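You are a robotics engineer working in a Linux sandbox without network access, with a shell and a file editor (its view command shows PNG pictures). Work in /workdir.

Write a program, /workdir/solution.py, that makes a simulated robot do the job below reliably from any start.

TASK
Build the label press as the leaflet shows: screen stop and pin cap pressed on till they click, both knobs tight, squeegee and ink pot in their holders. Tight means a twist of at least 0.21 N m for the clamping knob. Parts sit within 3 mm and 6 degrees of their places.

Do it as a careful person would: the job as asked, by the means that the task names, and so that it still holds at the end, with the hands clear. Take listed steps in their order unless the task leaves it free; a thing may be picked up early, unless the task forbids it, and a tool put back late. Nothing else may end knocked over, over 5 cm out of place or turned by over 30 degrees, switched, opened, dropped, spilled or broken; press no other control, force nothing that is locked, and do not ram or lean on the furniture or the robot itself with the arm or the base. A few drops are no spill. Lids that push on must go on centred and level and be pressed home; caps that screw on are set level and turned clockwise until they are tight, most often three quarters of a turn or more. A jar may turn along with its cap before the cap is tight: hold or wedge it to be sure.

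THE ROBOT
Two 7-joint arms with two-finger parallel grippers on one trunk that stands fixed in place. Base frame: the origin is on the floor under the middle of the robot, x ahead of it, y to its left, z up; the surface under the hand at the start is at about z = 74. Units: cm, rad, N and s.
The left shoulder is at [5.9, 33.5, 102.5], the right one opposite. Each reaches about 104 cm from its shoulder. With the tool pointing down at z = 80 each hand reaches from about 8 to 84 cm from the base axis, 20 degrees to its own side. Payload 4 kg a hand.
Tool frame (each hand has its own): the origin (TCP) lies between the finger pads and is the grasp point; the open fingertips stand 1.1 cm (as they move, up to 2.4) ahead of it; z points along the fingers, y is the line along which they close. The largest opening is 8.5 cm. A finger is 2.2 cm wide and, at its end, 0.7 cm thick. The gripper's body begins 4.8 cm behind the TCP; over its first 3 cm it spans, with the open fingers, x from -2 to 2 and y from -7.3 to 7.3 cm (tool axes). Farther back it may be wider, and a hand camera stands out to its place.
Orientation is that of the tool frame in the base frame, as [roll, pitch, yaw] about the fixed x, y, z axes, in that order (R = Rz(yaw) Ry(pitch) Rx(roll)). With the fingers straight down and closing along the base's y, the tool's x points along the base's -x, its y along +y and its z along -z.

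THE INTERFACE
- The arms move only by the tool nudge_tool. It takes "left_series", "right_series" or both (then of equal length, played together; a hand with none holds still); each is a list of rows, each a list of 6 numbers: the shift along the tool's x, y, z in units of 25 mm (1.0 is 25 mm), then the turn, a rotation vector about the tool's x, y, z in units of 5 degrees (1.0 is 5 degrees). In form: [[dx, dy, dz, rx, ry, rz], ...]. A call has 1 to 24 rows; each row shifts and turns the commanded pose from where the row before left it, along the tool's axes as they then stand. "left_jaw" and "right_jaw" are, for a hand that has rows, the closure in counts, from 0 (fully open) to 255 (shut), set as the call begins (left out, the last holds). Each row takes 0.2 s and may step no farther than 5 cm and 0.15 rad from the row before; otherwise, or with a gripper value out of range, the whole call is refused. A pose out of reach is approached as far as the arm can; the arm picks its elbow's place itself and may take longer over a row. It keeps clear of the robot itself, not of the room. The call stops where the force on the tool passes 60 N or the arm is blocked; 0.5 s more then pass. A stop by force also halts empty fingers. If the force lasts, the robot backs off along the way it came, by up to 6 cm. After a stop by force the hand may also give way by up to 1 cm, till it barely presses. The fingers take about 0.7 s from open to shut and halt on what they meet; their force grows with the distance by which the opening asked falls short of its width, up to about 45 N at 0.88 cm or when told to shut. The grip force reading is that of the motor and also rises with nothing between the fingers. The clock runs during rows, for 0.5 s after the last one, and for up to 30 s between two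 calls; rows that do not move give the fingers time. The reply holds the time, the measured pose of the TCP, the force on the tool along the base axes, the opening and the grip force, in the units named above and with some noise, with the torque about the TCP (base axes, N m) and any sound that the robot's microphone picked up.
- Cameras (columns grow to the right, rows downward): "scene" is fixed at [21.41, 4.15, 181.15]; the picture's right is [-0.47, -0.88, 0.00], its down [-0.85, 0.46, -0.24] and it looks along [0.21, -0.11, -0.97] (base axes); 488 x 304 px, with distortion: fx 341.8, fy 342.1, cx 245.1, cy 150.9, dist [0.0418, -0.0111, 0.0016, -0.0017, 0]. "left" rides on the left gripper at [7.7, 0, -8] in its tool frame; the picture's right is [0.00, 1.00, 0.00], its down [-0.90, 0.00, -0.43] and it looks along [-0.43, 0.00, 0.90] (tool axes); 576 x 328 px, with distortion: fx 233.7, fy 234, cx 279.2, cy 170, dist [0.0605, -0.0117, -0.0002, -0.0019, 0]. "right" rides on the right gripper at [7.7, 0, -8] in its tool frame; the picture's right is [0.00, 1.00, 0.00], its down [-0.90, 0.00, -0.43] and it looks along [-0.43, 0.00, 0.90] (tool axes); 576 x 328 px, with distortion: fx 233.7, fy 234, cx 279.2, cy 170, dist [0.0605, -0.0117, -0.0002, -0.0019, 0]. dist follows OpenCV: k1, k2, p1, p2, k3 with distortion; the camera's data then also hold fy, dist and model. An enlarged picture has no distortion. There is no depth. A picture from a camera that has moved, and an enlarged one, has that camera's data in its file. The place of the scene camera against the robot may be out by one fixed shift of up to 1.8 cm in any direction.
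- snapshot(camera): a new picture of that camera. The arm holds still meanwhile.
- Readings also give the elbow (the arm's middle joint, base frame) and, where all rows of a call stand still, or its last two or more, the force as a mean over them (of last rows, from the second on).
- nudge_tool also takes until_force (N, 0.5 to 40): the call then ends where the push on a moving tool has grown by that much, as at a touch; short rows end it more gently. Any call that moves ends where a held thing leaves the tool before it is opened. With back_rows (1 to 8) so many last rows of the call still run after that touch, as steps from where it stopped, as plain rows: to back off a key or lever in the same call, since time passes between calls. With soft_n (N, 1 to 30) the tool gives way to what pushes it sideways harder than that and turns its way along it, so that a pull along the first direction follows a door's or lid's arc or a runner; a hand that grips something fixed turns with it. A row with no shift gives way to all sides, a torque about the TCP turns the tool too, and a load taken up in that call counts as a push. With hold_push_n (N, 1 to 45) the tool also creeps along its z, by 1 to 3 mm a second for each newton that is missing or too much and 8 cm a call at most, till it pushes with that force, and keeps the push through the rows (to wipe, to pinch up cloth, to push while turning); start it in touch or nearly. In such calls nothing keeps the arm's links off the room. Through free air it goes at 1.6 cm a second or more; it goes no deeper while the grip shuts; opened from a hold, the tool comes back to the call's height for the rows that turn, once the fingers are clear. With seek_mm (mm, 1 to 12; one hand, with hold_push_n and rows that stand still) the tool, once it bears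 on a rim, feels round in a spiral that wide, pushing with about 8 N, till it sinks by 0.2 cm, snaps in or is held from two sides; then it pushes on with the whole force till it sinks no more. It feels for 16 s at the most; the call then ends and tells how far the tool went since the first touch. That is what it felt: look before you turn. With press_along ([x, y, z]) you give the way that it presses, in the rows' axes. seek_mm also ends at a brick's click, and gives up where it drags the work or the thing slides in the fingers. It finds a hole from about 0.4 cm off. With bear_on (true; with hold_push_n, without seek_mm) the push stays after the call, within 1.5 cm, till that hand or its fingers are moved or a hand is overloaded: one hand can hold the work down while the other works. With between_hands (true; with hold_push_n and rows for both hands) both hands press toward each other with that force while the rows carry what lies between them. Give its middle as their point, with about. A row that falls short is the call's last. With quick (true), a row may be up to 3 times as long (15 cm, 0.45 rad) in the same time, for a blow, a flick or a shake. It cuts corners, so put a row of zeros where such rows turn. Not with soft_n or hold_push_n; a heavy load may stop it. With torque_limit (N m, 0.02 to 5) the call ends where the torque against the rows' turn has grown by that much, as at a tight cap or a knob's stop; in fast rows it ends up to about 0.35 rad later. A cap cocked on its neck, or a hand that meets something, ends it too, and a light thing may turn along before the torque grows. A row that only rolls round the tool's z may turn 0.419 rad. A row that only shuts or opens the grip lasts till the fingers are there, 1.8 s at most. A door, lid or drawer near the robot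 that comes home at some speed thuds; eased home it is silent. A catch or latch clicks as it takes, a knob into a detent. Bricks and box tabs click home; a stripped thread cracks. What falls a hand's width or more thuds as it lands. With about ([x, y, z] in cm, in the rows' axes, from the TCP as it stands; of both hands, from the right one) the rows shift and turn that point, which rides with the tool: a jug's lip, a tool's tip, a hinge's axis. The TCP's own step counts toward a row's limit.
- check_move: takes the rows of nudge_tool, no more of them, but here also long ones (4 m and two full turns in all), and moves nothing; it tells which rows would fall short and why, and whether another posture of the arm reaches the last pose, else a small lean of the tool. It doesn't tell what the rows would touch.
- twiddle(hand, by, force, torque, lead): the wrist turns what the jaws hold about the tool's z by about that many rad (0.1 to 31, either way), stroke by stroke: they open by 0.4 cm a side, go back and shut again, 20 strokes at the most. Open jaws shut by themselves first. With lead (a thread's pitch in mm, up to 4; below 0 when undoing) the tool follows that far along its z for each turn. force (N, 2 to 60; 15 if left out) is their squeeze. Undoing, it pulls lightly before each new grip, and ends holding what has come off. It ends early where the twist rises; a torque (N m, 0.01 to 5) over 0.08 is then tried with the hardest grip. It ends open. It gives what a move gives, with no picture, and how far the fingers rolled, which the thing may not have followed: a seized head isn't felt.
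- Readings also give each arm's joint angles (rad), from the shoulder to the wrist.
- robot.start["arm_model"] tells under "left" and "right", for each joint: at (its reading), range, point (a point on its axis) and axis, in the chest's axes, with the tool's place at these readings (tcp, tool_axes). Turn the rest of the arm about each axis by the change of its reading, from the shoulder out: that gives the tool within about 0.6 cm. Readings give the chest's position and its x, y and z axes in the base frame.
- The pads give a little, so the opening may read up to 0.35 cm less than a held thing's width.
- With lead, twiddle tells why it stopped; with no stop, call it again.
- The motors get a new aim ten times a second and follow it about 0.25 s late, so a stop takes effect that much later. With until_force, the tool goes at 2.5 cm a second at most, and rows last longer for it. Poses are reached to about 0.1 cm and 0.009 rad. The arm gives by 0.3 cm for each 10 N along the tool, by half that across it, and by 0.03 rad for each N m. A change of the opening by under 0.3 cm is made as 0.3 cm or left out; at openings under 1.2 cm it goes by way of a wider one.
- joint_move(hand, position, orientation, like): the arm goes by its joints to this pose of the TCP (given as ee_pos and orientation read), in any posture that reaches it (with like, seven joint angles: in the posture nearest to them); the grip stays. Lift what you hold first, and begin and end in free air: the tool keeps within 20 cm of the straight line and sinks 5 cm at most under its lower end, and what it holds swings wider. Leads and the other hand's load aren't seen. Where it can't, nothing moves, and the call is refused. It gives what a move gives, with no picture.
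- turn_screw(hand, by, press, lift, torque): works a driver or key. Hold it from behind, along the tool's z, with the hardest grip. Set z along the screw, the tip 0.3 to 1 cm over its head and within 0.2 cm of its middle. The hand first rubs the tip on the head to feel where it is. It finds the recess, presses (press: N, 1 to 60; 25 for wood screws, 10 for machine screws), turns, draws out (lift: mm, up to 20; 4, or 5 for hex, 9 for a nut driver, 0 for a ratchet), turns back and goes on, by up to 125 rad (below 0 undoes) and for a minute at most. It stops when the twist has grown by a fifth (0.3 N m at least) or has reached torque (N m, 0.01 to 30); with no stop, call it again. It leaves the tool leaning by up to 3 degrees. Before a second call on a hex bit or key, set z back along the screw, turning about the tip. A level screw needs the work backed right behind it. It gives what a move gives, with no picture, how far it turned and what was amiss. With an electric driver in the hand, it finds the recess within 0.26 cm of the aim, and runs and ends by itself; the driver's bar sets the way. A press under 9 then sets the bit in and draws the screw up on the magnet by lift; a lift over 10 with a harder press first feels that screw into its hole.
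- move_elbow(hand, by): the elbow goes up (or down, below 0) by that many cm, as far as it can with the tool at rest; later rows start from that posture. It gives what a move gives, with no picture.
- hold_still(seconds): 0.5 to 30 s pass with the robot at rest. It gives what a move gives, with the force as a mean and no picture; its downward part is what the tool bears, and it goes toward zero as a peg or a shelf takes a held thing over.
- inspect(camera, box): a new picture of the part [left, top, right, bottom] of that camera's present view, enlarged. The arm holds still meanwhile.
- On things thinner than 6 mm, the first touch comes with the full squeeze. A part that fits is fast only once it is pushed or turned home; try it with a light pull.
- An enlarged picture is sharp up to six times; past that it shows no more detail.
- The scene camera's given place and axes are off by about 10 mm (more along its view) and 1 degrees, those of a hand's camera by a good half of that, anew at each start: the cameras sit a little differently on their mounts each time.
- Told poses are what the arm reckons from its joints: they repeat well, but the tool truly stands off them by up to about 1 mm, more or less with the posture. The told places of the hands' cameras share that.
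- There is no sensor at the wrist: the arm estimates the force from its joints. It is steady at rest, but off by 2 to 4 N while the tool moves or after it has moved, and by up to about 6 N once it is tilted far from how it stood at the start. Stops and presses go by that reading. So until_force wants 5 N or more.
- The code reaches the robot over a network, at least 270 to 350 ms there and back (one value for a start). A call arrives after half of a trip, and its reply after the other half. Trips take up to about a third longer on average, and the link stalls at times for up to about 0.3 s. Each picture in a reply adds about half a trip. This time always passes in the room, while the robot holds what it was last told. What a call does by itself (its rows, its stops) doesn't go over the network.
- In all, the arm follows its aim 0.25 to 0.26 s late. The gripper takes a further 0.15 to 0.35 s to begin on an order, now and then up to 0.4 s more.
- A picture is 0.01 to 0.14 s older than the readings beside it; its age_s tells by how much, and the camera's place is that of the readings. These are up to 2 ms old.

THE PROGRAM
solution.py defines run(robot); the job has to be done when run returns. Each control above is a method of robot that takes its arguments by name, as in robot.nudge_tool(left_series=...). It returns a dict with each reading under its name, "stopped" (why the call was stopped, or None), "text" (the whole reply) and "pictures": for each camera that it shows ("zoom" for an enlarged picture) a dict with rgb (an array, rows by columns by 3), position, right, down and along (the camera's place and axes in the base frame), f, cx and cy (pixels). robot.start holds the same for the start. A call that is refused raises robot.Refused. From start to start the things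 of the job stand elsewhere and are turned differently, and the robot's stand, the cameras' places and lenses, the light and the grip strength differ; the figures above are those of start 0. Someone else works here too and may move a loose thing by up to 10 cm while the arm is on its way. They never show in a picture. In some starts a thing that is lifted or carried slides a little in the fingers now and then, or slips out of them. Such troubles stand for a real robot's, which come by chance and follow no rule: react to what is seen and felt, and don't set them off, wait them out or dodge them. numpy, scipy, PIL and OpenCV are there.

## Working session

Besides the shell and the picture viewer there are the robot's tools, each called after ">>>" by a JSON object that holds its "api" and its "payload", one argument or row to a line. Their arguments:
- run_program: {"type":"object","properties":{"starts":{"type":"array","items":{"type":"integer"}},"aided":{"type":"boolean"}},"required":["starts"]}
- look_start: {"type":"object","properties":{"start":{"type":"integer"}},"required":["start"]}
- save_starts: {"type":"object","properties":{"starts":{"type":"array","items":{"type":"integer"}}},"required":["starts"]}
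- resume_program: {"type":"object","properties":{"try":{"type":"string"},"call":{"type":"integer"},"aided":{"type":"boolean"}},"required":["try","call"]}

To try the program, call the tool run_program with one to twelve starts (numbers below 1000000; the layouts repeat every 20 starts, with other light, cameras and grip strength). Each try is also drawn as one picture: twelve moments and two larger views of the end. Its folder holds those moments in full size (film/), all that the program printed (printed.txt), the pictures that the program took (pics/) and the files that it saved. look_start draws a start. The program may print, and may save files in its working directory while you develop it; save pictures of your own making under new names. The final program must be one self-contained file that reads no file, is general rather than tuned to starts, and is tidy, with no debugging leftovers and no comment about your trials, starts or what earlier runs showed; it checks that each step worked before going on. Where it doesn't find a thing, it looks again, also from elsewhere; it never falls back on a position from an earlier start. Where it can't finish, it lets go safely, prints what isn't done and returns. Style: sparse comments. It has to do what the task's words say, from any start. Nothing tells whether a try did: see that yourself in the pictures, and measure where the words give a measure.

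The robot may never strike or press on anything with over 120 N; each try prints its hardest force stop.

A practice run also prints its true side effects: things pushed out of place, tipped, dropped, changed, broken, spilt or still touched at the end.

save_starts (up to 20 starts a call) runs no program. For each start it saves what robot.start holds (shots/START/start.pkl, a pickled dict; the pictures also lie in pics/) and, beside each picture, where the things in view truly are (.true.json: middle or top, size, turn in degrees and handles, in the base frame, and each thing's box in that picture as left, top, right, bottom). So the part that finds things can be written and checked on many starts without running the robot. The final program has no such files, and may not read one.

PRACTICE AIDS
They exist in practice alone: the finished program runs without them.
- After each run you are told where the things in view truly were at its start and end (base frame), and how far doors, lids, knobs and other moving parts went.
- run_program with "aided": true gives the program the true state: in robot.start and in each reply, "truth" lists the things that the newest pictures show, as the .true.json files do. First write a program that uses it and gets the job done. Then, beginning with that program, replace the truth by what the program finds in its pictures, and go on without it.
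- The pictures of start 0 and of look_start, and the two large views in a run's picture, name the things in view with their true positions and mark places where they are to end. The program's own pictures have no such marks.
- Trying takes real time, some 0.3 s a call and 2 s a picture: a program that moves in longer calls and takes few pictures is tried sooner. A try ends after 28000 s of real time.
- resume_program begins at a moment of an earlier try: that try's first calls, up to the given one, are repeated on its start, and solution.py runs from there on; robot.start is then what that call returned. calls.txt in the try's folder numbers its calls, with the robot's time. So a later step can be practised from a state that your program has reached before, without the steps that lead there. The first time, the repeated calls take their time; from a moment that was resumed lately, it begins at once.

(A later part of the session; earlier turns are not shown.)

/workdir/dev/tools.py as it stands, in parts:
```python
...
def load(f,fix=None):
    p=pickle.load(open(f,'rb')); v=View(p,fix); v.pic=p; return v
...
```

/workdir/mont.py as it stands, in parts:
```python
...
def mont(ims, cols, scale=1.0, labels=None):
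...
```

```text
truly, at the start (base frame, cm): press base middle [37.5, -26.0, 77.3], turned -90.0 degrees; platen post middle [20.5, -20.2, 76.0], turned -93.0 degrees; label platen middle [26.5, -7.2, 75.0], turned -150.0 degrees; hinge block middle [49.7, -11.0, 77.7], turned 47.0 degrees; hinge block middle [57.4, -21.2, 77.7], turned 87.0 degrees; press head middle [53.6, -52.8, 75.7], turned -50.0 degrees; hinge pin middle [51.4, 3.4, 76.4], turned 0.0 degrees; printing screen middle [35.0, -54.8, 74.7], turned -89.0 degrees; clamp bar middle [61.9, -3.0, 74.5], turned -122.0 degrees; squeegee middle [25.2, 15.3, 74.9], turned -120.0 degrees; white ink pot middle [37.2, 1.3, 76.0], turned -155.0 degrees; pin cap middle [48.7, -43.9, 75.0], turned 67.0 degrees; screen stop middle [41.6, -8.4, 74.9], turned 120.0 degrees; clamping knob middle [29.4, -43.8, 75.1], turned -73.0 degrees; clamping knob middle [40.1, -66.5, 75.1], turned 141.0 degrees; leaflet middle [73.9, -32.7, 87.3], turned -95.0 degrees
truly, at the end (base frame, cm): press base middle [37.5, -26.0, 77.3], turned -90.0 degrees; platen post middle [20.5, -20.2, 76.0], turned -93.0 degrees; label platen middle [26.5, -7.2, 75.0], turned -150.0 degrees; hinge block middle [49.7, -11.0, 77.7], turned 47.0 degrees; hinge block middle [57.4, -21.2, 77.7], turned 87.0 degrees; press head middle [53.6, -52.8, 75.7], turned -50.0 degrees; hinge pin middle [51.4, 3.4, 76.4], turned 0.0 degrees; printing screen middle [35.0, -54.8, 74.7], turned -89.0 degrees; clamp bar middle [61.9, -3.0, 74.5], turned -122.0 degrees; squeegee middle [25.2, 15.3, 74.9], turned -120.0 degrees; white ink pot middle [37.2, 1.3, 76.0], turned -155.0 degrees; pin cap middle [48.7, -43.9, 75.0], turned 67.0 degrees; screen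 stop middle [41.6, -8.4, 74.9], turned 120.0 degrees; clamping knob middle [29.4, -43.8, 75.1], turned -73.0 degrees; clamping knob middle [40.1, -66.5, 75.1], turned 141.0 degrees; leaflet middle [73.9, -32.7, 87.3], turned -95.0 degrees
shot left 
   # 7 inspect left [235, 121, 460, 249]
   # 9 16.3 nudge l6 [26.42, 17.96, 105.55] F[0.2, -0.1, 0.3] w8.5  
   # 10 snapshot left 
   # 11 inspect left [240, 167, 346, 227]
   # 12 inspect left [328, 100, 424, 155]
   # 14 22.1 nudge l15 [32.69, -17.31, 95.31] F[0.1, 0.2, 0.2] w8.5  
   # 15 inspect left [124, 58, 440, 238]
   # 17 25.0 nudge l6 [41.1, -16.69, 95.29] F[-1.1, 0.2, 0.3] w8.5  
   # 18 inspect left [128, 62, 432, 235]
   # 20 31.5 nudge l24 [31.1, -22.09, 95.29] F[0.3, 0.2, 0.7] w8.5  
   # 21 33.9 nudge l8 [27.82, -23.9, 95.39] F[-1.3, 0.1, 0.2] w8.5  
   # 22 inspect left [118, 52, 442, 236]
   # 24 36.9 nudge l7 [38.66, -20.88, 97.12] F[-0.5, 0.6, 1.0] w8.5  
   # 25 inspect left [106, 70, 468, 276]
   # 27 40.8 nudge l11 [34.11, -19.34, 96.48] F[-0.6, 1.1, 0.5] w8.5  
   # 28 inspect left [98, 76, 456, 280]
   # 30 44.6 nudge l11 [32.39, -24.24, 97.03] F[-1.9, 0.3, 0.7] w8.5  
   # 31 inspect left [91, 63, 452, 268]
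   # 33 50.1 nudge l17 [38.12, 52.04, 108.02] F[-0.4, -1.1, 0.7] w8.5  
   # 35 53.6 nudge r8 [50.55, -20.23, 105.37] F[-0.5, -2.4, 3.5] w8.5  
   # 36 snapshot right 
   # 37 inspect right [158, 159, 285, 232]
   # 38 inspect right [220, 112, 347, 185]
   # 39 inspect right [111, 85, 248, 163]
   # 41 59.1 nudge r8 [50.44, -54.61, 105.31] F[-0.1, -2.7, 2.6] w8.5  
   # 42 snapshot right 
   # 43 inspect right [197, 131, 338, 211]
   # 44 inspect right [169, 172, 265, 227]
   # 46 63.8 nudge r6 [26.53, -58.06, 105.35] F[1.8, -4.2, 2.4] w8.5  
   # 47 snapshot right 
   # 48 inspect right [127, 64, 395, 217]
   # 49 inspect right [149, 145, 245, 200]
   # 50 inspect right [280, 83, 376, 138]
   # 52 68.7 nudge r8 [26.47, -19.93, 105.18] F[-3.6, -0.6, 3.6] w8.5  
   # 53 snapshot right 
   # 54 inspect right [232, 198, 328, 253]
   # 55 inspect right [129, 147, 280, 233]
   # 56 inspect right [164, 75, 260, 130]
   # 58 76.1 nudge r21 [27.71, -28.44, 95.34] F[0.0, -3.0, 2.6] w8.5  
   # 59 inspect right [117, 56, 438, 239]
   # 61 79.1 nudge r7 [29.37, -19.93, 95.42] F[0.5, -1.3, 2.6] w8.5  
   # 62 inspect right [111, 51, 438, 237]
   # 64 83.4 nudge r13 [33.21, -34.8, 95.33] F[0.0, -0.7, 2.6] w8.5  
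   # 65 inspect right [121, 56, 435, 235]
   # 67 87.5 nudge r7 [32.92, -23.31, 97.01] F[-2.1, -1.2, 3.7] w8.5  
   # 68 inspect right [103, 64, 471, 274]
skip
   # 70 93.7 nudge r23 [34.3, -30.19, 96.97] F[-0.3, -0.6, 2.1] w8.5  
   # 71 inspect right [88, 68, 456, 278]
# real 124 s, of them waiting 123 s; robot 94 s

start 27: the program ran to its end; ended at 110 s after 75 calls; force stops 0; side effects: none; picture: runs/007_start27/film.png
truly, at the start (base frame, cm): press base middle [42.3, -18.0, 77.3], turned -97.0 degrees; platen post middle [33.6, -0.9, 76.0], turned -16.0 degrees; label platen middle [32.0, 8.7, 75.0], turned 150.0 degrees; hinge block middle [45.1, 20.3, 77.7], turned 134.0 degrees; hinge block middle [68.2, -47.4, 77.7], turned -60.0 degrees; press head middle [58.8, -40.2, 75.7], turned 17.0 degrees; hinge pin middle [56.4, 13.4, 76.4], turned 0.0 degrees; printing screen middle [41.7, -58.4, 74.7], turned 122.0 degrees; clamp bar middle [29.2, 31.3, 74.5], turned 50.0 degrees; squeegee middle [41.4, 33.5, 74.9], turned -83.0 degrees; white ink pot middle [33.2, 20.3, 76.0], turned 10.0 degrees; pin cap middle [49.3, -38.5, 75.0], turned 121.0 degrees; screen stop middle [47.2, 5.5, 74.9], turned 93.0 degrees; clamping knob middle [33.0, -44.6, 75.1], turned 172.0 degrees; clamping knob middle [38.3, -36.2, 75.1], turned -17.0 degrees; leaflet middle [79.1, -14.2, 87.3], turned -93.0 degrees
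truly, at the end (base frame, cm): press base middle [42.3, -18.0, 77.3], turned -97.0 degrees; platen post middle [33.6, -0.9, 76.0], turned -16.0 degrees; label platen middle [32.0, 8.7, 75.0], turned 150.0 degrees; hinge block middle [45.1, 20.3, 77.7], turned 134.0 degrees; hinge block middle [68.2, -47.4, 77.7], turned -60.0 degrees; press head middle [58.8, -40.2, 75.7], turned 17.0 degrees; hinge pin middle [56.4, 13.4, 76.4], turned 0.0 degrees; printing screen middle [41.7, -58.4, 74.7], turned 122.0 degrees; clamp bar middle [29.2, 31.3, 74.5], turned 50.0 degrees; squeegee middle [41.4, 33.5, 74.9], turned -83.0 degrees; white ink pot middle [33.2, 20.3, 76.0], turned 10.0 degrees; pin cap middle [49.3, -38.5, 75.0], turned 121.0 degrees; screen stop middle [47.2, 5.5, 74.9], turned 93.0 degrees; clamping knob middle [33.0, -44.6, 75.1], turned 172.0 degrees; clamping knob middle [38.3, -36.2, 75.1], turned -17.0 degrees; leaflet middle [79.1, -14.2, 87.3], turned -93.0 degrees
  
   # 20 inspect left [121, 54, 449, 241]
   # 22 27.1 nudge l7 [44.87, -8.37, 95.47] F[-2.6, -0.8, 0.7] w8.53  
   # 23 inspect left [121, 55, 440, 237]
   # 25 33.5 nudge l24 [35.47, -15.06, 95.43] F[0.2, 1.1, 1.7] w8.53  
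   # 26 35.8 nudge l8 [32.39, -17.3, 95.45] F[0.6, -1.0, -1.0] w8.53  
   # 27 inspect left [117, 50, 447, 238]
   # 29 39.0 nudge l7 [42.92, -12.75, 97.06] F[-0.3, 1.1, -0.9] w8.53  
   # 30 inspect left [100, 65, 473, 277]
   # 32 42.8 nudge l11 [38.09, -12.04, 96.54] F[1.5, -1.5, -0.4] w8.53  
   # 33 inspect left [93, 72, 462, 282]
   # 34 check left hand would fall short: row 9 (row 9: the arm would meet the robot's body; short by 0.4 cm and 0.14 rad; another posture of the arm reaches the last pose)
   # 35 check left hand would fall short: row 8 (row 8: the arm would meet the robot's body; short by 2.1 cm and 0.14 rad; another posture of the arm reaches the last pose)
   # 37 51.3 nudge l17 [37.17, -16.9, 96.9] F[0.2, 1.6, 0.8] w8.53  
   # 38 inspect left [85, 62, 459, 275]
   # 40 56.5 nudge l15 [38.03, 52.01, 107.75] F[0.3, -0.5, 0.0] w8.53  
   # 42 59.9 nudge r8 [50.71, -20.07, 105.46] F[-1.1, 1.3, 1.5] w8.53  
   # 43 snapshot right 
   # 45 63.8 nudge r8 [50.46, -54.78, 105.36] F[-1.3, 0.3, -0.2] w8.53  
   # 46 snapshot right 
   # 47 inspect right [169, 46, 296, 119]
   # 48 inspect right [123, 102, 263, 182]
   # 49 inspect right [137, 170, 233, 225]
   # 51 68.7 nudge r6 [26.47, -58.3, 105.32] F[-0.9, 1.4, 0.3] w8.53  
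   # 52 snapshot right 
   # 53 inspect right [146, 26, 415, 179]
   # 54 inspect right [152, 124, 248, 179]
   # 56 73.6 nudge r8 [26.55, -20.07, 105.55] F[0.3, 0.9, -0.5] w8.53  
   # 57 snapshot right 
   # 58 inspect right [324, 95, 420, 150]
   # 60 79.7 nudge r20 [33.17, -21.84, 95.35] F[-1.1, -0.3, 0.2] w8.53  
   # 61 inspect right [126, 60, 431, 234]
   # 63 86.8 nudge r24 [33.19, -16.58, 95.26] F[-2.2, 0.2, 1.1] w8.53  
   # 64 90.4 nudge r14 [33.33, -13.57, 95.28] F[-1.0, -0.5, 1.4] w8.53  
   # 65 inspect right [121, 58, 433, 236]
   # 67 96.9 nudge r24 [37.64, -24.08, 95.33] F[-1.3, 1.3, -0.7] w8.53  
   # 68 99.5 nudge r8 [39.16, -27.58, 95.24] F[0.3, 1.6, 1.4] w8.53  
   # 69 inspect right [122, 58, 437, 237]
   # 71 103.3 nudge r7 [37.25, -16.37, 97.08] F[0.4, -1.1, 1.3] w8.53  
   # 72 inspect right [107, 67, 466, 272]
skip
   # 74 109.8 nudge r23 [40.1, -22.89, 97.04] F[-1.8, 3.5, -0.4] w8.53  
   # 75 inspect right [91, 67, 451, 272]
# real 139 s, of them waiting 138 s; robot 110 s

start 28: the program ran to its end; ended at 102 s after 71 calls; force stops 0; side effects: none; picture: runs/007_start28/film.png
truly, at the start (base frame, cm): press base middle [36.2, -22.5, 77.3], turned -87.0 degrees; platen post middle [42.4, -2.6, 76.0], turned 97.0 degrees; label platen middle [31.0, 5.1, 75.0], turned 129.0 degrees; hinge block middle [67.9, -1.4, 77.7], turned 133.0 degrees; hinge block middle [23.9, -41.5, 77.7], turned -175.0 degrees; press head middle [52.9, -47.4, 75.7], turned 69.0 degrees; hinge pin middle [51.4, 8.4, 76.4], turned 0.0 degrees; printing screen middle [33.1, -66.6, 74.7], turned -41.0 degrees; clamp bar middle [22.4, 31.2, 74.5], turned 92.0 degrees; squeegee middle [39.2, 20.8, 74.9], turned -111.0 degrees; white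 ink pot middle [29.5, 16.7, 76.0], turned 76.0 degrees; pin cap middle [43.5, -43.1, 75.0], turned 114.0 degrees; screen stop middle [55.5, -10.5, 74.9], turned 69.0 degrees; clamping knob middle [54.0, -20.1, 75.1], turned 153.0 degrees; clamping knob middle [52.2, -38.6, 75.1], turned -27.0 degrees; leaflet middle [70.1, -31.8, 87.3], turned -89.0 degrees
truly, at the end (base frame, cm): press base middle [36.2, -22.5, 77.3], turned -87.0 degrees; platen post middle [42.4, -2.6, 76.0], turned 97.0 degrees; label platen middle [31.0, 5.1, 75.0], turned 129.0 degrees; hinge block middle [67.9, -1.4, 77.7], turned 133.0 degrees; hinge block middle [23.9, -41.5, 77.7], turned -175.0 degrees; press head middle [52.9, -47.4, 75.7], turned 69.0 degrees; hinge pin middle [51.4, 8.4, 76.4], turned 0.0 degrees; printing screen middle [33.1, -66.6, 74.7], turned -41.0 degrees; clamp bar middle [22.4, 31.2, 74.5], turned 92.0 degrees; squeegee middle [39.2, 20.8, 74.9], turned -111.0 degrees; white ink pot middle [29.5, 16.7, 76.0], turned 76.0 degrees; pin cap middle [43.5, -43.1, 75.0], turned 114.0 degrees; screen stop middle [55.5, -10.5, 74.9], turned 69.0 degrees; clamping knob middle [54.0, -20.1, 75.1], turned 153.0 degrees; clamping knob middle [52.2, -38.6, 75.1], turned -27.0 degrees; leaflet middle [70.1, -31.8, 87.3], turned -89.0 degrees
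   # 7 inspect left [317, 47, 444, 119]
   # 8 inspect left [206, 121, 430, 249]
   # 10 17.2 nudge l6 [26.44, 17.96, 105.42] F[-1.6, 0.6, -0.2] w8.52  
   # 11 snapshot left 
   # 12 inspect left [277, 122, 427, 207]
   # 13 inspect left [135, 175, 272, 252]
   # 14 inspect left [209, 87, 316, 148]
   # 15 inspect left [238, 146, 334, 200]
   # 17 24.4 nudge l15 [31.55, -13.77, 95.39] F[-0.3, -0.2, -0.1] w8.52  
   # 18 inspect left [122, 57, 439, 238]
   # 20 27.7 nudge l7 [39.83, -13.26, 95.47] F[-2.3, 0.5, 1.3] w8.52  
   # 21 inspect left [127, 61, 431, 234]
   # 23 34.4 nudge l24 [29.82, -18.69, 95.3] F[-0.7, 1.3, -1.1] w8.52  
   # 24 36.9 nudge l8 [26.42, -20.54, 95.34] F[0.2, 0.2, -0.1] w8.52  
   # 25 inspect left [119, 52, 444, 237]
   # 27 40.4 nudge l7 [37.46, -17.4, 97.09] F[-1.5, 1.8, -1.0] w8.52  
   # 28 inspect left [106, 68, 468, 275]
   # 30 44.6 nudge l11 [32.57, -16.12, 96.49] F[-0.2, 1.7, 0.2] w8.52  
   # 31 inspect left [96, 75, 455, 279]
   # 33 48.6 nudge l11 [31.22, -20.84, 97.13] F[1.1, 1.1, -1.6] w8.52  
   # 34 inspect left [90, 65, 451, 271]
   # 36 54.8 nudge l16 [38.43, 51.8, 108.07] F[-1.1, 3.0, 0.0] w8.52  
   # 38 58.4 nudge r8 [50.6, -20.22, 105.54] F[0.9, 0.9, 1.0] w8.52  
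   # 39 snapshot right 
   # 40 inspect right [126, 210, 222, 265]
   # 41 inspect right [175, 133, 271, 188]
   # 42 inspect right [230, 142, 326, 196]
   # 44 64.2 nudge r8 [50.54, -54.76, 105.33] F[1.3, -0.2, 1.9] w8.52  
   # 45 snapshot right 
   # 46 inspect right [165, 137, 306, 217]
   # 47 inspect right [163, 204, 259, 258]
   # 48 inspect right [137, 154, 233, 208]
   # 50 69.8 nudge r6 [26.44, -57.97, 105.36] F[1.6, 2.0, 1.0] w8.52  
   # 51 snapshot right 
   # 52 inspect right [113, 171, 240, 243]
   # 53 inspect right [193, 75, 462, 228]
   # 55 75.2 nudge r8 [26.45, -19.9, 105.36] F[1.4, 0.5, 1.9] w8.52  
   # 56 snapshot right 
   # 58 81.2 nudge r20 [26.81, -26.03, 95.3] F[1.0, 1.1, 0.7] w8.52  
   # 59 inspect right [124, 60, 433, 237]
   # 61 84.6 nudge r7 [27.42, -17.38, 95.36] F[1.0, 0.9, 1.0] w8.52  
   # 62 inspect right [116, 54, 436, 236]
   # 64 89.8 nudge r13 [32.76, -31.65, 95.18] F[0.2, 1.4, 1.2] w8.52  
   # 65 inspect right [125, 60, 434, 236]
   # 67 94.6 nudge r7 [31.29, -20.41, 97.08] F[0.6, 1.3, 2.2] w8.52  
   # 68 inspect right [107, 66, 465, 270]
skip
   # 70 101.0 nudge r23 [33.58, -27.05, 97.01] F[0.5, 1.1, -0.4] w8.52  
   # 71 inspect right [91, 70, 451, 274]
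# real 120 s, of them waiting 120 s; robot 101 s

start 29: the program ran to its end; ended at 96 s after 71 calls; force stops 0; side effects: none; picture: runs/007_start29/film.png
truly, at the start (base frame, cm): press base middle [37.5, -21.0, 77.3], turned -90.0 degrees; platen post middle [19.9, -30.7, 76.0], turned -5.0 degrees; label platen middle [27.1, 22.9, 75.0], turned 95.0 degrees; hinge block middle [28.5, 1.0, 77.7], turned -8.0 degrees; hinge block middle [57.0, -24.2, 77.7], turned -27.0 degrees; press head middle [60.2, -47.3, 75.7], turned 11.0 degrees; hinge pin middle [51.4, 8.4, 76.4], turned 0.0 degrees; printing screen middle [40.7, -56.6, 74.7], turned -24.0 degrees; clamp bar middle [25.4, 12.5, 74.5], turned -22.0 degrees; squeegee middle [40.3, 24.2, 74.9], turned -103.0 degrees; white ink pot middle [55.0, 21.6, 76.0], turned 118.0 degrees; pin cap middle [47.9, -38.6, 75.0], turned 106.0 degrees; screen stop middle [36.3, 15.1, 74.9], turned -55.0 degrees; clamping knob middle [55.0, -38.9, 75.1], turned 29.0 degrees; clamping knob middle [31.7, -38.2, 75.1], turned 83.0 degrees; leaflet middle [72.3, -18.9, 87.3], turned -88.0 degrees
truly, at the end (base frame, cm): press base middle [37.5, -21.0, 77.3], turned -90.0 degrees; platen post middle [19.9, -30.7, 76.0], turned -5.0 degrees; label platen middle [27.1, 22.9, 75.0], turned 95.0 degrees; hinge block middle [28.5, 1.0, 77.7], turned -8.0 degrees; hinge block middle [57.0, -24.2, 77.7], turned -27.0 degrees; press head middle [60.2, -47.3, 75.7], turned 11.0 degrees; hinge pin middle [51.4, 8.4, 76.4], turned 0.0 degrees; printing screen middle [40.7, -56.6, 74.7], turned -24.0 degrees; clamp bar middle [25.4, 12.5, 74.5], turned -22.0 degrees; squeegee middle [40.3, 24.2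, 74.9], turned -103.0 degrees; white ink pot middle [55.0, 21.6, 76.0], turned 118.0 degrees; pin cap middle [47.9, -38.6, 75.0], turned 106.0 degrees; screen stop middle [36.3, 15.1, 74.9], turned -55.0 degrees; clamping knob middle [55.0, -38.9, 75.1], turned 29.0 degrees; clamping knob middle [31.7, -38.2, 75.1], turned 83.0 degrees; leaflet middle [72.3, -18.9, 87.3], turned -88.0 degrees
 inspect left [204, 121, 429, 249]
   # 8 inspect left [191, 136, 287, 191]
   # 10 16.7 nudge l6 [26.46, 18.23, 105.4] F[-0.6, 0.4, 1.4] w8.53  
   # 11 snapshot left 
   # 12 inspect left [177, 145, 327, 230]
   # 13 inspect left [321, 142, 449, 215]
   # 14 inspect left [243, 157, 379, 235]
   # 15 inspect left [190, 81, 297, 142]
   # 16 inspect left [248, 107, 344, 161]
   # 18 24.1 nudge l15 [32.65, -12.45, 95.39] F[-0.4, -0.1, -0.2] w8.53  
   # 19 inspect left [120, 55, 441, 238]
   # 21 27.3 nudge l7 [40.87, -11.49, 95.3] F[0.0, 0.5, -0.3] w8.53  
   # 22 inspect left [125, 60, 434, 236]
   # 24 33.7 nudge l24 [30.96, -17.25, 95.43] F[0.1, 0.2, 1.3] w8.53  
   # 25 36.2 nudge l8 [27.64, -19.23, 95.46] F[-0.1, 0.2, 0.8] w8.53  
   # 26 inspect left [121, 52, 446, 237]
   # 28 39.3 nudge l7 [38.58, -15.7, 97.15] F[1.9, 1.0, 0.0] w8.53  
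   # 29 inspect left [105, 68, 469, 275]
   # 31 43.3 nudge l11 [33.77, -14.45, 96.49] F[-0.2, 1.3, -0.8] w8.53  
   # 32 inspect left [95, 73, 457, 280]
   # 34 47.2 nudge l11 [32.37, -19.35, 97.14] F[0.0, 0.4, 1.3] w8.53  
   # 35 inspect left [88, 64, 453, 272]
   # 37 53.1 nudge l16 [38.29, 52.0, 108.09] F[-0.5, 0.2, 0.5] w8.53  
   # 39 56.6 nudge r8 [50.48, -20.14, 105.41] F[-0.8, -2.3, -0.1] w8.53  
   # 40 snapshot right 
   # 41 inspect right [240, 114, 367, 186]
   # 43 60.5 nudge r8 [50.74, -55.12, 105.41] F[0.9, 0.0, 0.6] w8.53  
   # 44 snapshot right 
   # 45 inspect right [163, 94, 304, 173]
   # 46 inspect right [136, 177, 232, 232]
   # 47 inspect right [137, 137, 233, 191]
   # 49 65.7 nudge r6 [26.65, -57.85, 105.27] F[0.6, -0.4, -0.4] w8.53  
   # 50 snapshot right 
   # 51 inspect right [136, 33, 405, 186]
   # 53 70.3 nudge r8 [26.64, -20.08, 105.64] F[-0.1, -2.3, -1.2] w8.53  
   # 54 snapshot right 
   # 55 inspect right [294, 201, 390, 256]
   # 56 inspect right [336, 132, 432, 187]
   # 58 77.0 nudge r20 [28.11, -24.6, 95.29] F[0.7, -0.8, 0.0] w8.53  
   # 59 inspect right [125, 61, 430, 235]
   # 61 80.0 nudge r7 [28.81, -16.18, 95.31] F[-1.4, -2.4, 0.5] w8.53  
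   # 62 inspect right [119, 55, 437, 236]
   # 64 85.0 nudge r13 [34.41, -30.49, 95.19] F[0.2, 0.6, 1.2] w8.53  
   # 65 inspect right [124, 57, 438, 236]
   # 67 89.4 nudge r7 [32.62, -19.24, 97.13] F[0.5, -2.0, -0.9] w8.53  
   # 68 inspect right [106, 68, 465, 272]
skip
   # 70 95.8 nudge r23 [35.29, -25.46, 97.01] F[-0.8, -0.4, 0.1] w8.53  
   # 71 inspect right [91, 70, 451, 275]
# real 120 s, of them waiting 120 s; robot 96 s

start 32: the program ran to its end; ended at 115 s after 75 calls; force stops 0; side effects: none; picture: runs/007_start32/film.png
truly, at the start (base frame, cm): press base middle [44.6, -16.5, 77.3], turned -171.0 degrees; platen post middle [44.8, 11.7, 76.0], turned 64.0 degrees; label platen middle [49.1, 28.8, 75.0], turned 17.0 degrees; hinge block middle [52.1, 1.6, 77.7], turned 35.0 degrees; hinge block middle [30.1, -35.0, 77.7], turned 108.0 degrees; press head middle [54.0, -48.1, 75.7], turned 120.0 degrees; hinge pin middle [51.4, 13.4, 76.4], turned 0.0 degrees; printing screen middle [31.8, -60.8, 74.7], turned -159.0 degrees; clamp bar middle [23.3, 36.2, 74.5], turned 178.0 degrees; squeegee middle [33.8, 31.9, 74.9], turned -70.0 degrees; white ink pot middle [34.1, 21.8, 76.0], turned -58.0 degrees; pin cap middle [50.8, -35.0, 75.0], turned 75.0 degrees; screen stop middle [33.5, 38.7, 74.9], turned -172.0 degrees; clamping knob middle [56.6, -36.9, 75.1], turned 91.0 degrees; clamping knob middle [27.5, -21.0, 75.1], turned 80.0 degrees; leaflet middle [73.6, -6.9, 87.3], turned -89.0 degrees
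truly, at the end (base frame, cm): press base middle [44.6, -16.5, 77.3], turned -171.0 degrees; platen post middle [44.8, 11.7, 76.0], turned 64.0 degrees; label platen middle [49.1, 28.8, 75.0], turned 17.0 degrees; hinge block middle [52.1, 1.6, 77.7], turned 35.0 degrees; hinge block middle [30.1, -35.0, 77.7], turned 108.0 degrees; press head middle [54.0, -48.1, 75.7], turned 120.0 degrees; hinge pin middle [51.4, 13.4, 76.4], turned 0.0 degrees; printing screen middle [31.8, -60.8, 74.7], turned -159.0 degrees; clamp bar middle [23.3, 36.2, 74.5], turned 178.0 degrees; squeegee middle [33.8, 31.9, 74.9], turned -70.0 degrees; white ink pot middle [34.1, 21.8, 76.0], turned -58.0 degrees; pin cap middle [50.8, -35.0, 75.0], turned 75.0 degrees; screen stop middle [33.5, 38.7, 74.9], turned -172.0 degrees; clamping knob middle [56.6, -36.9, 75.1], turned 91.0 degrees; clamping knob middle [27.5, -21.0, 75.1], turned 80.0 degrees; leaflet middle [73.6, -6.9, 87.3], turned -89.0 degrees
  # 20 inspect left [116, 50, 446, 238]
   # 22 29.0 nudge l7 [46.74, -6.56, 95.37] F[-1.6, 2.2, -0.4] w8.52  
   # 23 inspect left [121, 53, 444, 237]
   # 25 35.6 nudge l24 [37.59, -13.78, 95.43] F[-0.3, 1.7, -0.8] w8.52  
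   # 26 38.0 nudge l8 [34.63, -16.18, 95.39] F[-0.9, 0.9, -0.9] w8.52  
   # 27 inspect left [115, 50, 446, 239]
   # 29 41.3 nudge l7 [44.92, -11.17, 97.17] F[-0.7, 1.3, -3.9] w8.52  
   # 30 inspect left [101, 65, 475, 277]
   # 32 45.5 nudge l11 [40.07, -10.63, 96.46] F[-1.5, 2.6, -1.2] w8.52  
   # 33 inspect left [92, 71, 465, 283]
   # 34 check left hand would fall short: row 8 (row 8: the arm would meet the robot's body; short by 0.3 cm and 0.087 rad; another posture of the arm reaches the last pose)
   # 35 check left hand would fall short: row 9 (row 9: the arm would meet the robot's body; short by 2.9 cm and 0.14 rad; another posture of the arm reaches the last pose)
   # 37 54.2 nudge l17 [39.38, -15.46, 97.09] F[-1.6, 0.8, -0.2] w8.52  
   # 38 inspect left [83, 62, 458, 276]
   # 40 59.4 nudge l15 [37.97, 52.06, 107.88] F[1.0, -0.4, -0.8] w8.52  
   # 42 63.0 nudge r8 [50.52, -20.04, 105.22] F[0.5, 0.1, -0.4] w8.52  
   # 43 snapshot right 
   # 44 inspect right [317, 160, 413, 215]
   # 45 inspect right [328, 127, 424, 182]
   # 47 68.3 nudge r8 [50.56, -54.88, 105.38] F[0.4, -0.8, 0.4] w8.52  
   # 48 snapshot right 
   # 49 inspect right [169, 129, 309, 210]
   # 51 72.6 nudge r6 [26.59, -58.1, 105.45] F[0.2, 0.2, 0.6] w8.52  
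   # 52 snapshot right 
   # 53 inspect right [161, 82, 429, 235]
   # 55 77.4 nudge r8 [26.59, -20.1, 105.44] F[0.7, 0.5, -0.1] w8.52  
   # 56 snapshot right 
   # 57 inspect right [307, 133, 435, 205]
   # 58 inspect right [237, 157, 333, 211]
   # 60 84.8 nudge r19 [35.34, -20.53, 95.26] F[0.9, 0.5, 0.6] w8.52  
   # 61 inspect right [127, 61, 433, 236]
   # 63 91.4 nudge r24 [35.62, -15.31, 95.35] F[1.0, 0.4, -0.3] w8.52  
   # 64 95.2 nudge r14 [35.71, -12.14, 95.48] F[-0.3, 0.4, 0.4] w8.52  
   # 65 inspect right [122, 59, 433, 236]
   # 67 101.7 nudge r24 [40.34, -22.64, 95.35] F[0.2, 0.0, 0.3] w8.52  
   # 68 104.2 nudge r8 [41.88, -26.3, 95.35] F[0.2, 0.6, 0.0] w8.52  
   # 69 inspect right [125, 58, 440, 237]
   # 71 108.2 nudge r7 [39.64, -14.94, 97.06] F[0.2, 0.0, 1.2] w8.52  
   # 72 inspect right [107, 66, 467, 271]
skip
   # 74 114.6 nudge r23 [42.56, -21.31, 97.06] F[1.0, -0.1, -1.2] w8.52  
   # 75 inspect right [93, 65, 452, 270]
# real 137 s, of them waiting 136 s; robot 115 s

start 34: the program ran to its end; ended at 97 s after 71 calls; force stops 0; side effects: none; picture: runs/007_start34/film.png
truly, at the start (base frame, cm): press base middle [39.6, -21.4, 77.3], turned 179.0 degrees; platen post middle [44.3, -2.9, 76.0], turned -75.0 degrees; label platen middle [33.4, 7.7, 75.0], turned 1.0 degrees; hinge block middle [40.6, 15.3, 77.7], turned -8.0 degrees; hinge block middle [54.0, -50.2, 77.7], turned 175.0 degrees; press head middle [55.0, -62.3, 75.7], turned 64.0 degrees; hinge pin middle [56.4, 8.4, 76.4], turned 0.0 degrees; printing screen middle [35.1, -56.2, 74.7], turned -67.0 degrees; clamp bar middle [61.2, 11.4, 74.5], turned 96.0 degrees; squeegee middle [49.7, 25.8, 74.9], turned -84.0 degrees; white ink pot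 middle [50.7, -3.7, 76.0], turned -164.0 degrees; pin cap middle [44.0, -41.8, 75.0], turned 63.0 degrees; screen stop middle [57.5, -12.3, 74.9], turned -133.0 degrees; clamping knob middle [34.0, -41.5, 75.1], turned -90.0 degrees; clamping knob middle [25.6, -40.9, 75.1], turned -144.0 degrees; leaflet middle [78.7, -12.5, 87.3], turned -85.0 degrees
truly, at the end (base frame, cm): press base middle [39.6, -21.4, 77.3], turned 179.0 degrees; platen post middle [44.3, -2.9, 76.0], turned -75.0 degrees; label platen middle [33.4, 7.7, 75.0], turned 1.0 degrees; hinge block middle [40.6, 15.3, 77.7], turned -8.0 degrees; hinge block middle [54.0, -50.2, 77.7], turned 175.0 degrees; press head middle [55.0, -62.3, 75.7], turned 64.0 degrees; hinge pin middle [56.4, 8.4, 76.4], turned 0.0 degrees; printing screen middle [35.1, -56.2, 74.7], turned -67.0 degrees; clamp bar middle [61.2, 11.4, 74.5], turned 96.0 degrees; squeegee middle [49.7, 25.8, 74.9], turned -84.0 degrees; white ink pot middle [50.7, -3.7, 76.0], turned -164.0 degrees; pin cap middle [44.0, -41.8, 75.0], turned 63.0 degrees; screen stop middle [57.5, -12.3, 74.9], turned -133.0 degrees; clamping knob middle [34.0, -41.5, 75.1], turned -90.0 degrees; clamping knob middle [25.6, -40.9, 75.1], turned -144.0 degrees
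 7 inspect left [206, 91, 431, 219]
   # 8 inspect left [232, 90, 368, 168]
   # 9 inspect left [165, 164, 271, 225]
   # 11 17.1 nudge l6 [26.5, 17.97, 105.39] F[0.1, -0.4, 0.1] w8.53  
   # 12 snapshot left 
   # 13 inspect left [263, 108, 413, 193]
   # 14 inspect left [232, 69, 359, 141]
   # 16 23.4 nudge l16 [34.39, -12.91, 95.33] F[-0.7, 0.6, -0.3] w8.53  
   # 17 inspect left [120, 54, 442, 237]
   # 19 26.6 nudge l7 [42.83, -11.97, 95.38] F[-0.8, 1.1, -0.4] w8.53  
   # 20 inspect left [125, 59, 437, 236]
   # 22 33.0 nudge l24 [32.89, -17.98, 95.33] F[0.8, 0.4, -0.8] w8.53  
   # 23 35.5 nudge l8 [29.72, -19.98, 95.38] F[0.6, 0.0, 0.5] w8.53  
   # 24 inspect left [119, 50, 448, 237]
   # 26 38.7 nudge l7 [40.65, -16.31, 97.07] F[-0.3, 0.7, -0.5] w8.53  
   # 27 inspect left [102, 66, 470, 276]
   # 29 43.3 nudge l11 [35.69, -15.22, 96.39] F[0.0, 0.7, 0.0] w8.53  
   # 30 inspect left [94, 73, 458, 281]
   # 32 47.3 nudge l12 [34.6, -20.04, 97.19] F[0.0, -0.9, -1.0] w8.53  
   # 33 inspect left [86, 63, 453, 272]
   # 35 53.5 nudge l16 [38.01, 51.9, 108.09] F[0.3, -0.3, -0.8] w8.53  
   # 37 57.0 nudge r8 [50.64, -20.14, 105.45] F[-1.3, 2.0, 0.5] w8.53  
   # 38 snapshot right 
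   # 39 inspect right [129, 201, 225, 255]
   # 40 inspect right [134, 163, 230, 217]
   # 41 inspect right [186, 123, 282, 178]
   # 43 62.5 nudge r8 [50.53, -54.72, 105.43] F[-2.5, 1.6, 2.1] w8.53  
   # 44 snapshot right 
   # 45 inspect right [188, 134, 315, 207]
   # 46 inspect right [253, 125, 393, 205]
   # 47 inspect right [157, 201, 253, 255]
   # 49 67.6 nudge r6 [26.35, -58.2, 105.23] F[-1.9, 2.6, 0.8] w8.53  
   # 50 snapshot right 
   # 51 inspect right [133, 64, 402, 217]
   # 52 inspect right [135, 119, 231, 173]
   # 53 inspect right [131, 167, 227, 222]
   # 55 72.4 nudge r8 [26.4, -20.03, 105.24] F[-1.6, 2.2, 1.1] w8.53  
   # 56 snapshot right 
   # 58 78.0 nudge r20 [30.37, -24.65, 95.45] F[-0.7, 1.6, 0.8] w8.53  
   # 59 inspect right [121, 57, 432, 235]
   # 61 81.1 nudge r7 [30.77, -16.45, 95.24] F[-1.3, -0.1, 1.3] w8.53  
   # 62 inspect right [117, 56, 436, 237]
   # 64 85.3 nudge r13 [35.91, -30.68, 95.35] F[-0.2, 3.4, 0.0] w8.53  
   # 65 inspect right [126, 59, 433, 234]
   # 67 89.2 nudge r7 [34.58, -19.41, 96.83] F[-2.0, 0.3, -0.9] w8.53  
   # 68 inspect right [105, 66, 465, 271]
skip
   # 70 95.9 nudge r23 [37.18, -26.2, 97.05] F[-2.1, 4.1, 0.5] w8.53  
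   # 71 inspect right [90, 70, 449, 274]
# real 122 s, of them waiting 121 s; robot 96 s

start 37: the program ran to its end; ended at 107 s after 73 calls; force stops 0; side effects: none; picture: runs/007_start37/film.png
truly, at the start (base frame, cm): press base middle [41.0, -13.4, 77.3], turned -89.0 degrees; platen post middle [58.8, 5.1, 76.0], turned -113.0 degrees; label platen middle [36.6, 22.7, 75.0], turned 13.0 degrees; hinge block middle [29.3, 8.1, 77.7], turned -169.0 degrees; hinge block middle [58.8, -1.5, 77.7], turned 39.0 degrees; press head middle [57.5, -36.8, 75.7], turned -10.0 degrees; hinge pin middle [56.4, 18.4, 76.4], turned 0.0 degrees; printing screen middle [38.6, -52.2, 74.7], turned 26.0 degrees; clamp bar middle [47.1, 23.4, 74.5], turned -28.0 degrees; squeegee middle [47.9, 33.5, 74.9], turned -94.0 degrees; white ink pot middle [33.8, 33.4, 76.0], turned -80.0 degrees; pin cap middle [58.4, -25.9, 75.0], turned 58.0 degrees; screen stop middle [58.6, 30.4, 74.9], turned 15.0 degrees; clamping knob middle [37.1, -31.9, 75.1], turned -154.0 degrees; clamping knob middle [45.3, -35.8, 75.1], turned -132.0 degrees; leaflet middle [75.1, -2.6, 87.3], turned -86.0 degrees
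truly, at the end (base frame, cm): press base middle [41.0, -13.4, 77.3], turned -89.0 degrees; platen post middle [58.8, 5.1, 76.0], turned -113.0 degrees; label platen middle [36.6, 22.7, 75.0], turned 13.0 degrees; hinge block middle [29.3, 8.1, 77.7], turned -169.0 degrees; hinge block middle [58.8, -1.5, 77.7], turned 39.0 degrees; press head middle [57.5, -36.8, 75.7], turned -10.0 degrees; hinge pin middle [56.4, 18.4, 76.4], turned 0.0 degrees; printing screen middle [38.6, -52.2, 74.7], turned 26.0 degrees; clamp bar middle [47.1, 23.4, 74.5], turned -28.0 degrees; squeegee middle [47.9, 33.5, 74.9], turned -94.0 degrees; white ink pot middle [33.8, 33.4, 76.0], turned -80.0 degrees; pin cap middle [58.4, -25.9, 75.0], turned 58.0 degrees; screen stop middle [58.6, 30.4, 74.9], turned 15.0 degrees; clamping knob middle [37.1, -31.9, 75.1], turned -154.0 degrees; clamping knob middle [45.3, -35.8, 75.1], turned -132.0 degrees; leaflet middle [75.1, -2.6, 87.3], turned -86.0 degrees
left [164, 169, 301, 247]
   # 11 inspect left [120, 174, 227, 234]
   # 12 inspect left [143, 115, 239, 170]
   # 14 18.7 nudge l6 [26.49, 17.95, 105.36] F[0.0, 0.1, -1.1] w8.52  
   # 15 snapshot left 
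   # 16 inspect left [176, 89, 327, 175]
   # 17 inspect left [275, 138, 403, 210]
   # 18 inspect left [139, 120, 235, 175]
   # 20 25.4 nudge l16 [35.12, -5.33, 95.38] F[0.0, -0.3, -0.7] w8.52  
   # 21 inspect left [117, 51, 446, 239]
   # 23 28.4 nudge l7 [43.28, -3.76, 95.43] F[-0.9, 0.6, -1.3] w8.52  
   # 24 inspect left [120, 53, 442, 236]
   # 26 34.9 nudge l24 [34.05, -10.55, 95.41] F[-0.2, 0.9, 0.4] w8.52  
   # 27 37.4 nudge l8 [30.99, -12.89, 95.37] F[-0.4, 0.8, 0.9] w8.52  
   # 28 inspect left [114, 50, 445, 239]
   # 30 40.4 nudge l7 [41.36, -8.17, 97.11] F[0.9, 1.0, 0.8] w8.52  
   # 31 inspect left [99, 65, 473, 278]
   # 33 44.3 nudge l11 [36.6, -7.68, 96.59] F[-1.8, 0.6, -0.7] w8.52  
   # 34 inspect left [91, 74, 462, 285]
   # 36 48.4 nudge l11 [35.98, -12.48, 97.02] F[-0.1, 1.4, 0.3] w8.52  
   # 37 inspect left [84, 64, 459, 277]
   # 39 53.6 nudge l14 [38.2, 52.03, 107.89] F[-0.7, 2.1, 0.1] w8.52  
   # 41 56.6 nudge r8 [50.5, -19.99, 105.42] F[-0.5, 0.8, 1.8] w8.52  
   # 42 snapshot right 
   # 43 inspect right [308, 109, 448, 189]
   # 44 inspect right [265, 117, 361, 171]
   # 45 inspect right [322, 192, 418, 247]
   # 47 62.1 nudge r8 [50.41, -55.01, 105.37] F[0.5, 1.1, 0.7] w8.52  
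   # 48 snapshot right 
   # 50 65.7 nudge r6 [26.44, -57.95, 105.34] F[0.1, 1.8, 1.9] w8.52  
   # 51 snapshot right 
   # 52 inspect right [111, 45, 380, 198]
   # 54 70.3 nudge r8 [26.4, -20.09, 105.43] F[-1.8, 0.8, 0.0] w8.52  
   # 55 snapshot right 
   # 56 inspect right [298, 101, 394, 156]
   # 58 76.3 nudge r19 [32.34, -18.38, 95.34] F[-0.6, 0.2, 1.9] w8.52  
   # 59 inspect right [121, 56, 440, 238]
   # 61 83.5 nudge r24 [31.76, -13.09, 95.32] F[0.7, -0.2, 1.0] w8.52  
   # 62 87.2 nudge r14 [31.45, -10.03, 95.26] F[-0.2, 0.6, 2.1] w8.52  
   # 63 inspect right [125, 59, 434, 235]
   # 65 93.6 nudge r24 [37.26, -19.9, 95.29] F[-0.8, 1.4, 0.9] w8.52  
   # 66 96.0 nudge r8 [39.2, -23.25, 95.29] F[-1.5, 1.3, -0.2] w8.52  
   # 67 inspect right [119, 51, 445, 237]
   # 69 99.9 nudge r7 [35.65, -12.38, 97.02] F[0.1, 0.6, -0.3] w8.52  
   # 70 inspect right [103, 69, 468, 277]
skip
   # 72 106.4 nudge r23 [39.36, -18.34, 97.06] F[-0.4, 0.7, 0.5] w8.52  
   # 73 inspect right [87, 65, 452, 273]
# real 134 s, of them waiting 133 s; robot 106 s
```

```bash
cd /workdir && ls runs && ls runs/007_start20 runs/007_start20/film | head -40; du -sh runs
```

```text
002_start0
003_start0
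004_start0
005_start0
006_start21
007_start20
007_start22
007_start23
007_start24
007_start25
007_start26
007_start27
007_start28
007_start29
007_start32
007_start34
007_start37
runs/007_start20:
calls.txt
film
film.png
log.pkl
pics
printed.txt
solution.py

runs/007_start20/film:
00_0s.png
01_6s.png
02_19s.png
03_26s.png
04_37s.png
05_48s.png
06_56s.png
07_67s.png
08_75s.png
09_82s.png
10_97s.png
11_102s.png
475M	runs
```

```bash
cd /workdir && cat > dev/data.py <<'EOF'
import pickle,glob,sys,time
sys.path.insert(0,'/workdir')
from mont import mont
def decode(p):
    return {**p,'rgb':cv2.imdecode(p['rgb'],1)}
def load_log(d):
    log=pickle.load(open(d+'/log.pkl','rb'))
    for name,kw,rep in log:
        if isinstance(rep,dict): rep['pictures']={c:decode(p) for c,p in rep.get('pictures',{}).items()}
    return log
def shots_of(log):
    """list of dict(hand,pic,kind,rep,kw)"""
    out=[]
    for name,kw,rep in log:
        if not isinstance(rep,dict): continue
        for c,p in rep['pictures'].items():
            out.append(dict(hand=kw.get('camera',c),pic=p,kind=name,rep=rep,kw=kw))
    return out
SURVEYS=sorted(glob.glob('/workdir/runs/00[67]_start*'),key=lambda s:int(s.split('start')[1]))
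def save(name,ims,cols,scale=1,labels=None):
    cv2.imwrite('/workdir/view/'+name,mont(ims,cols,scale,labels))
EOF
cat mont.py
cat > dev/env.py <<'EOF'
import glob as _g
for _f in sorted(_g.glob('/workdir/src/*.py')): exec(compile(open(_f).read(),_f,'exec'))
for _f in ('tools','data'): exec(compile(open(f'/workdir/dev/{_f}.py').read(),_f,'exec'))
np.set_printoptions(precision=3,suppress=True,linewidth=170)
EOF
cat > /tmp/t.py <<'EOF'
exec(open('/workdir/dev/env.py').read())
ims=[];lab=[]
for d in SURVEYS[:12]:
    S=shots_of(load_log(d))
    w=[s for s in S if s['kind']=='snapshot']
    ims+= [w[0]['pic']['rgb'][:,:,::-1],w[3]['pic']['rgb'][:,:,::-1]]; lab+=[d[-2:]]*2
save('a.png',ims,4,0.8,lab)
print(S[0]['rep']['truth'][:3], S[0]['pic'].keys())
EOF
python3 /tmp/t.py
```

```text
import sys, cv2, numpy as np
def mont(ims, cols, scale=1.0, labels=None):
    ims=[cv2.resize(i,None,fx=scale,fy=scale,interpolation=cv2.INTER_CUBIC if scale>1 else cv2.INTER_AREA) for i in ims]
    h=max(i.shape[0] for i in ims); w=max(i.shape[1] for i in ims)
    rows=(len(ims)+cols-1)//cols
    out=np.zeros((rows*h,cols*w,3),np.uint8)
    for k,i in enumerate(ims):
        if i.ndim==2: i=cv2.cvtColor(i,cv2.COLOR_GRAY2BGR)
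        i=i.copy()
        if labels: cv2.putText(i,str(labels[k]),(3,14),0,0.45,(0,255,255),1)
        out[k//cols*h:k//cols*h+i.shape[0],k%cols*w:k%cols*w+i.shape[1]]=i
    return out
if __name__=='__main__':
    out,cols,scale=sys.argv[1],int(sys.argv[2]),float(sys.argv[3])
    fs=sys.argv[4:]
    cv2.imwrite(out,mont([cv2.imread(f) for f in fs],cols,scale,[f.split('/')[-1][:-4] for f in fs]))
[{'name': 'press base', 'centre': [39.6, -21.4, 77.3], 'size': [23.0, 26.6, 6.6], 'yaw': 179.0, 'tilt': 0, 'foot_top_z': [74.0, 80.6]}, {'name': 'platen post', 'centre': [44.3, -2.9, 76.0], 'size': [3.0, 3.0, 4.0], 'yaw': -75.0, 'tilt': 0, 'foot_top_z': [74.0, 78.0]}, {'name': 'label platen', 'centre': [33.4, 7.7, 75.0], 'size': [5.6, 10.0, 2.0], 'yaw': 1.0, 'tilt': 0, 'foot_top_z': [74.0, 76.0]}] dict_keys(['position', 'right', 'down', 'along', 'f', 'cx', 'cy', 'fy', 'dist', 'model', 'age_s', 'rgb'])
```

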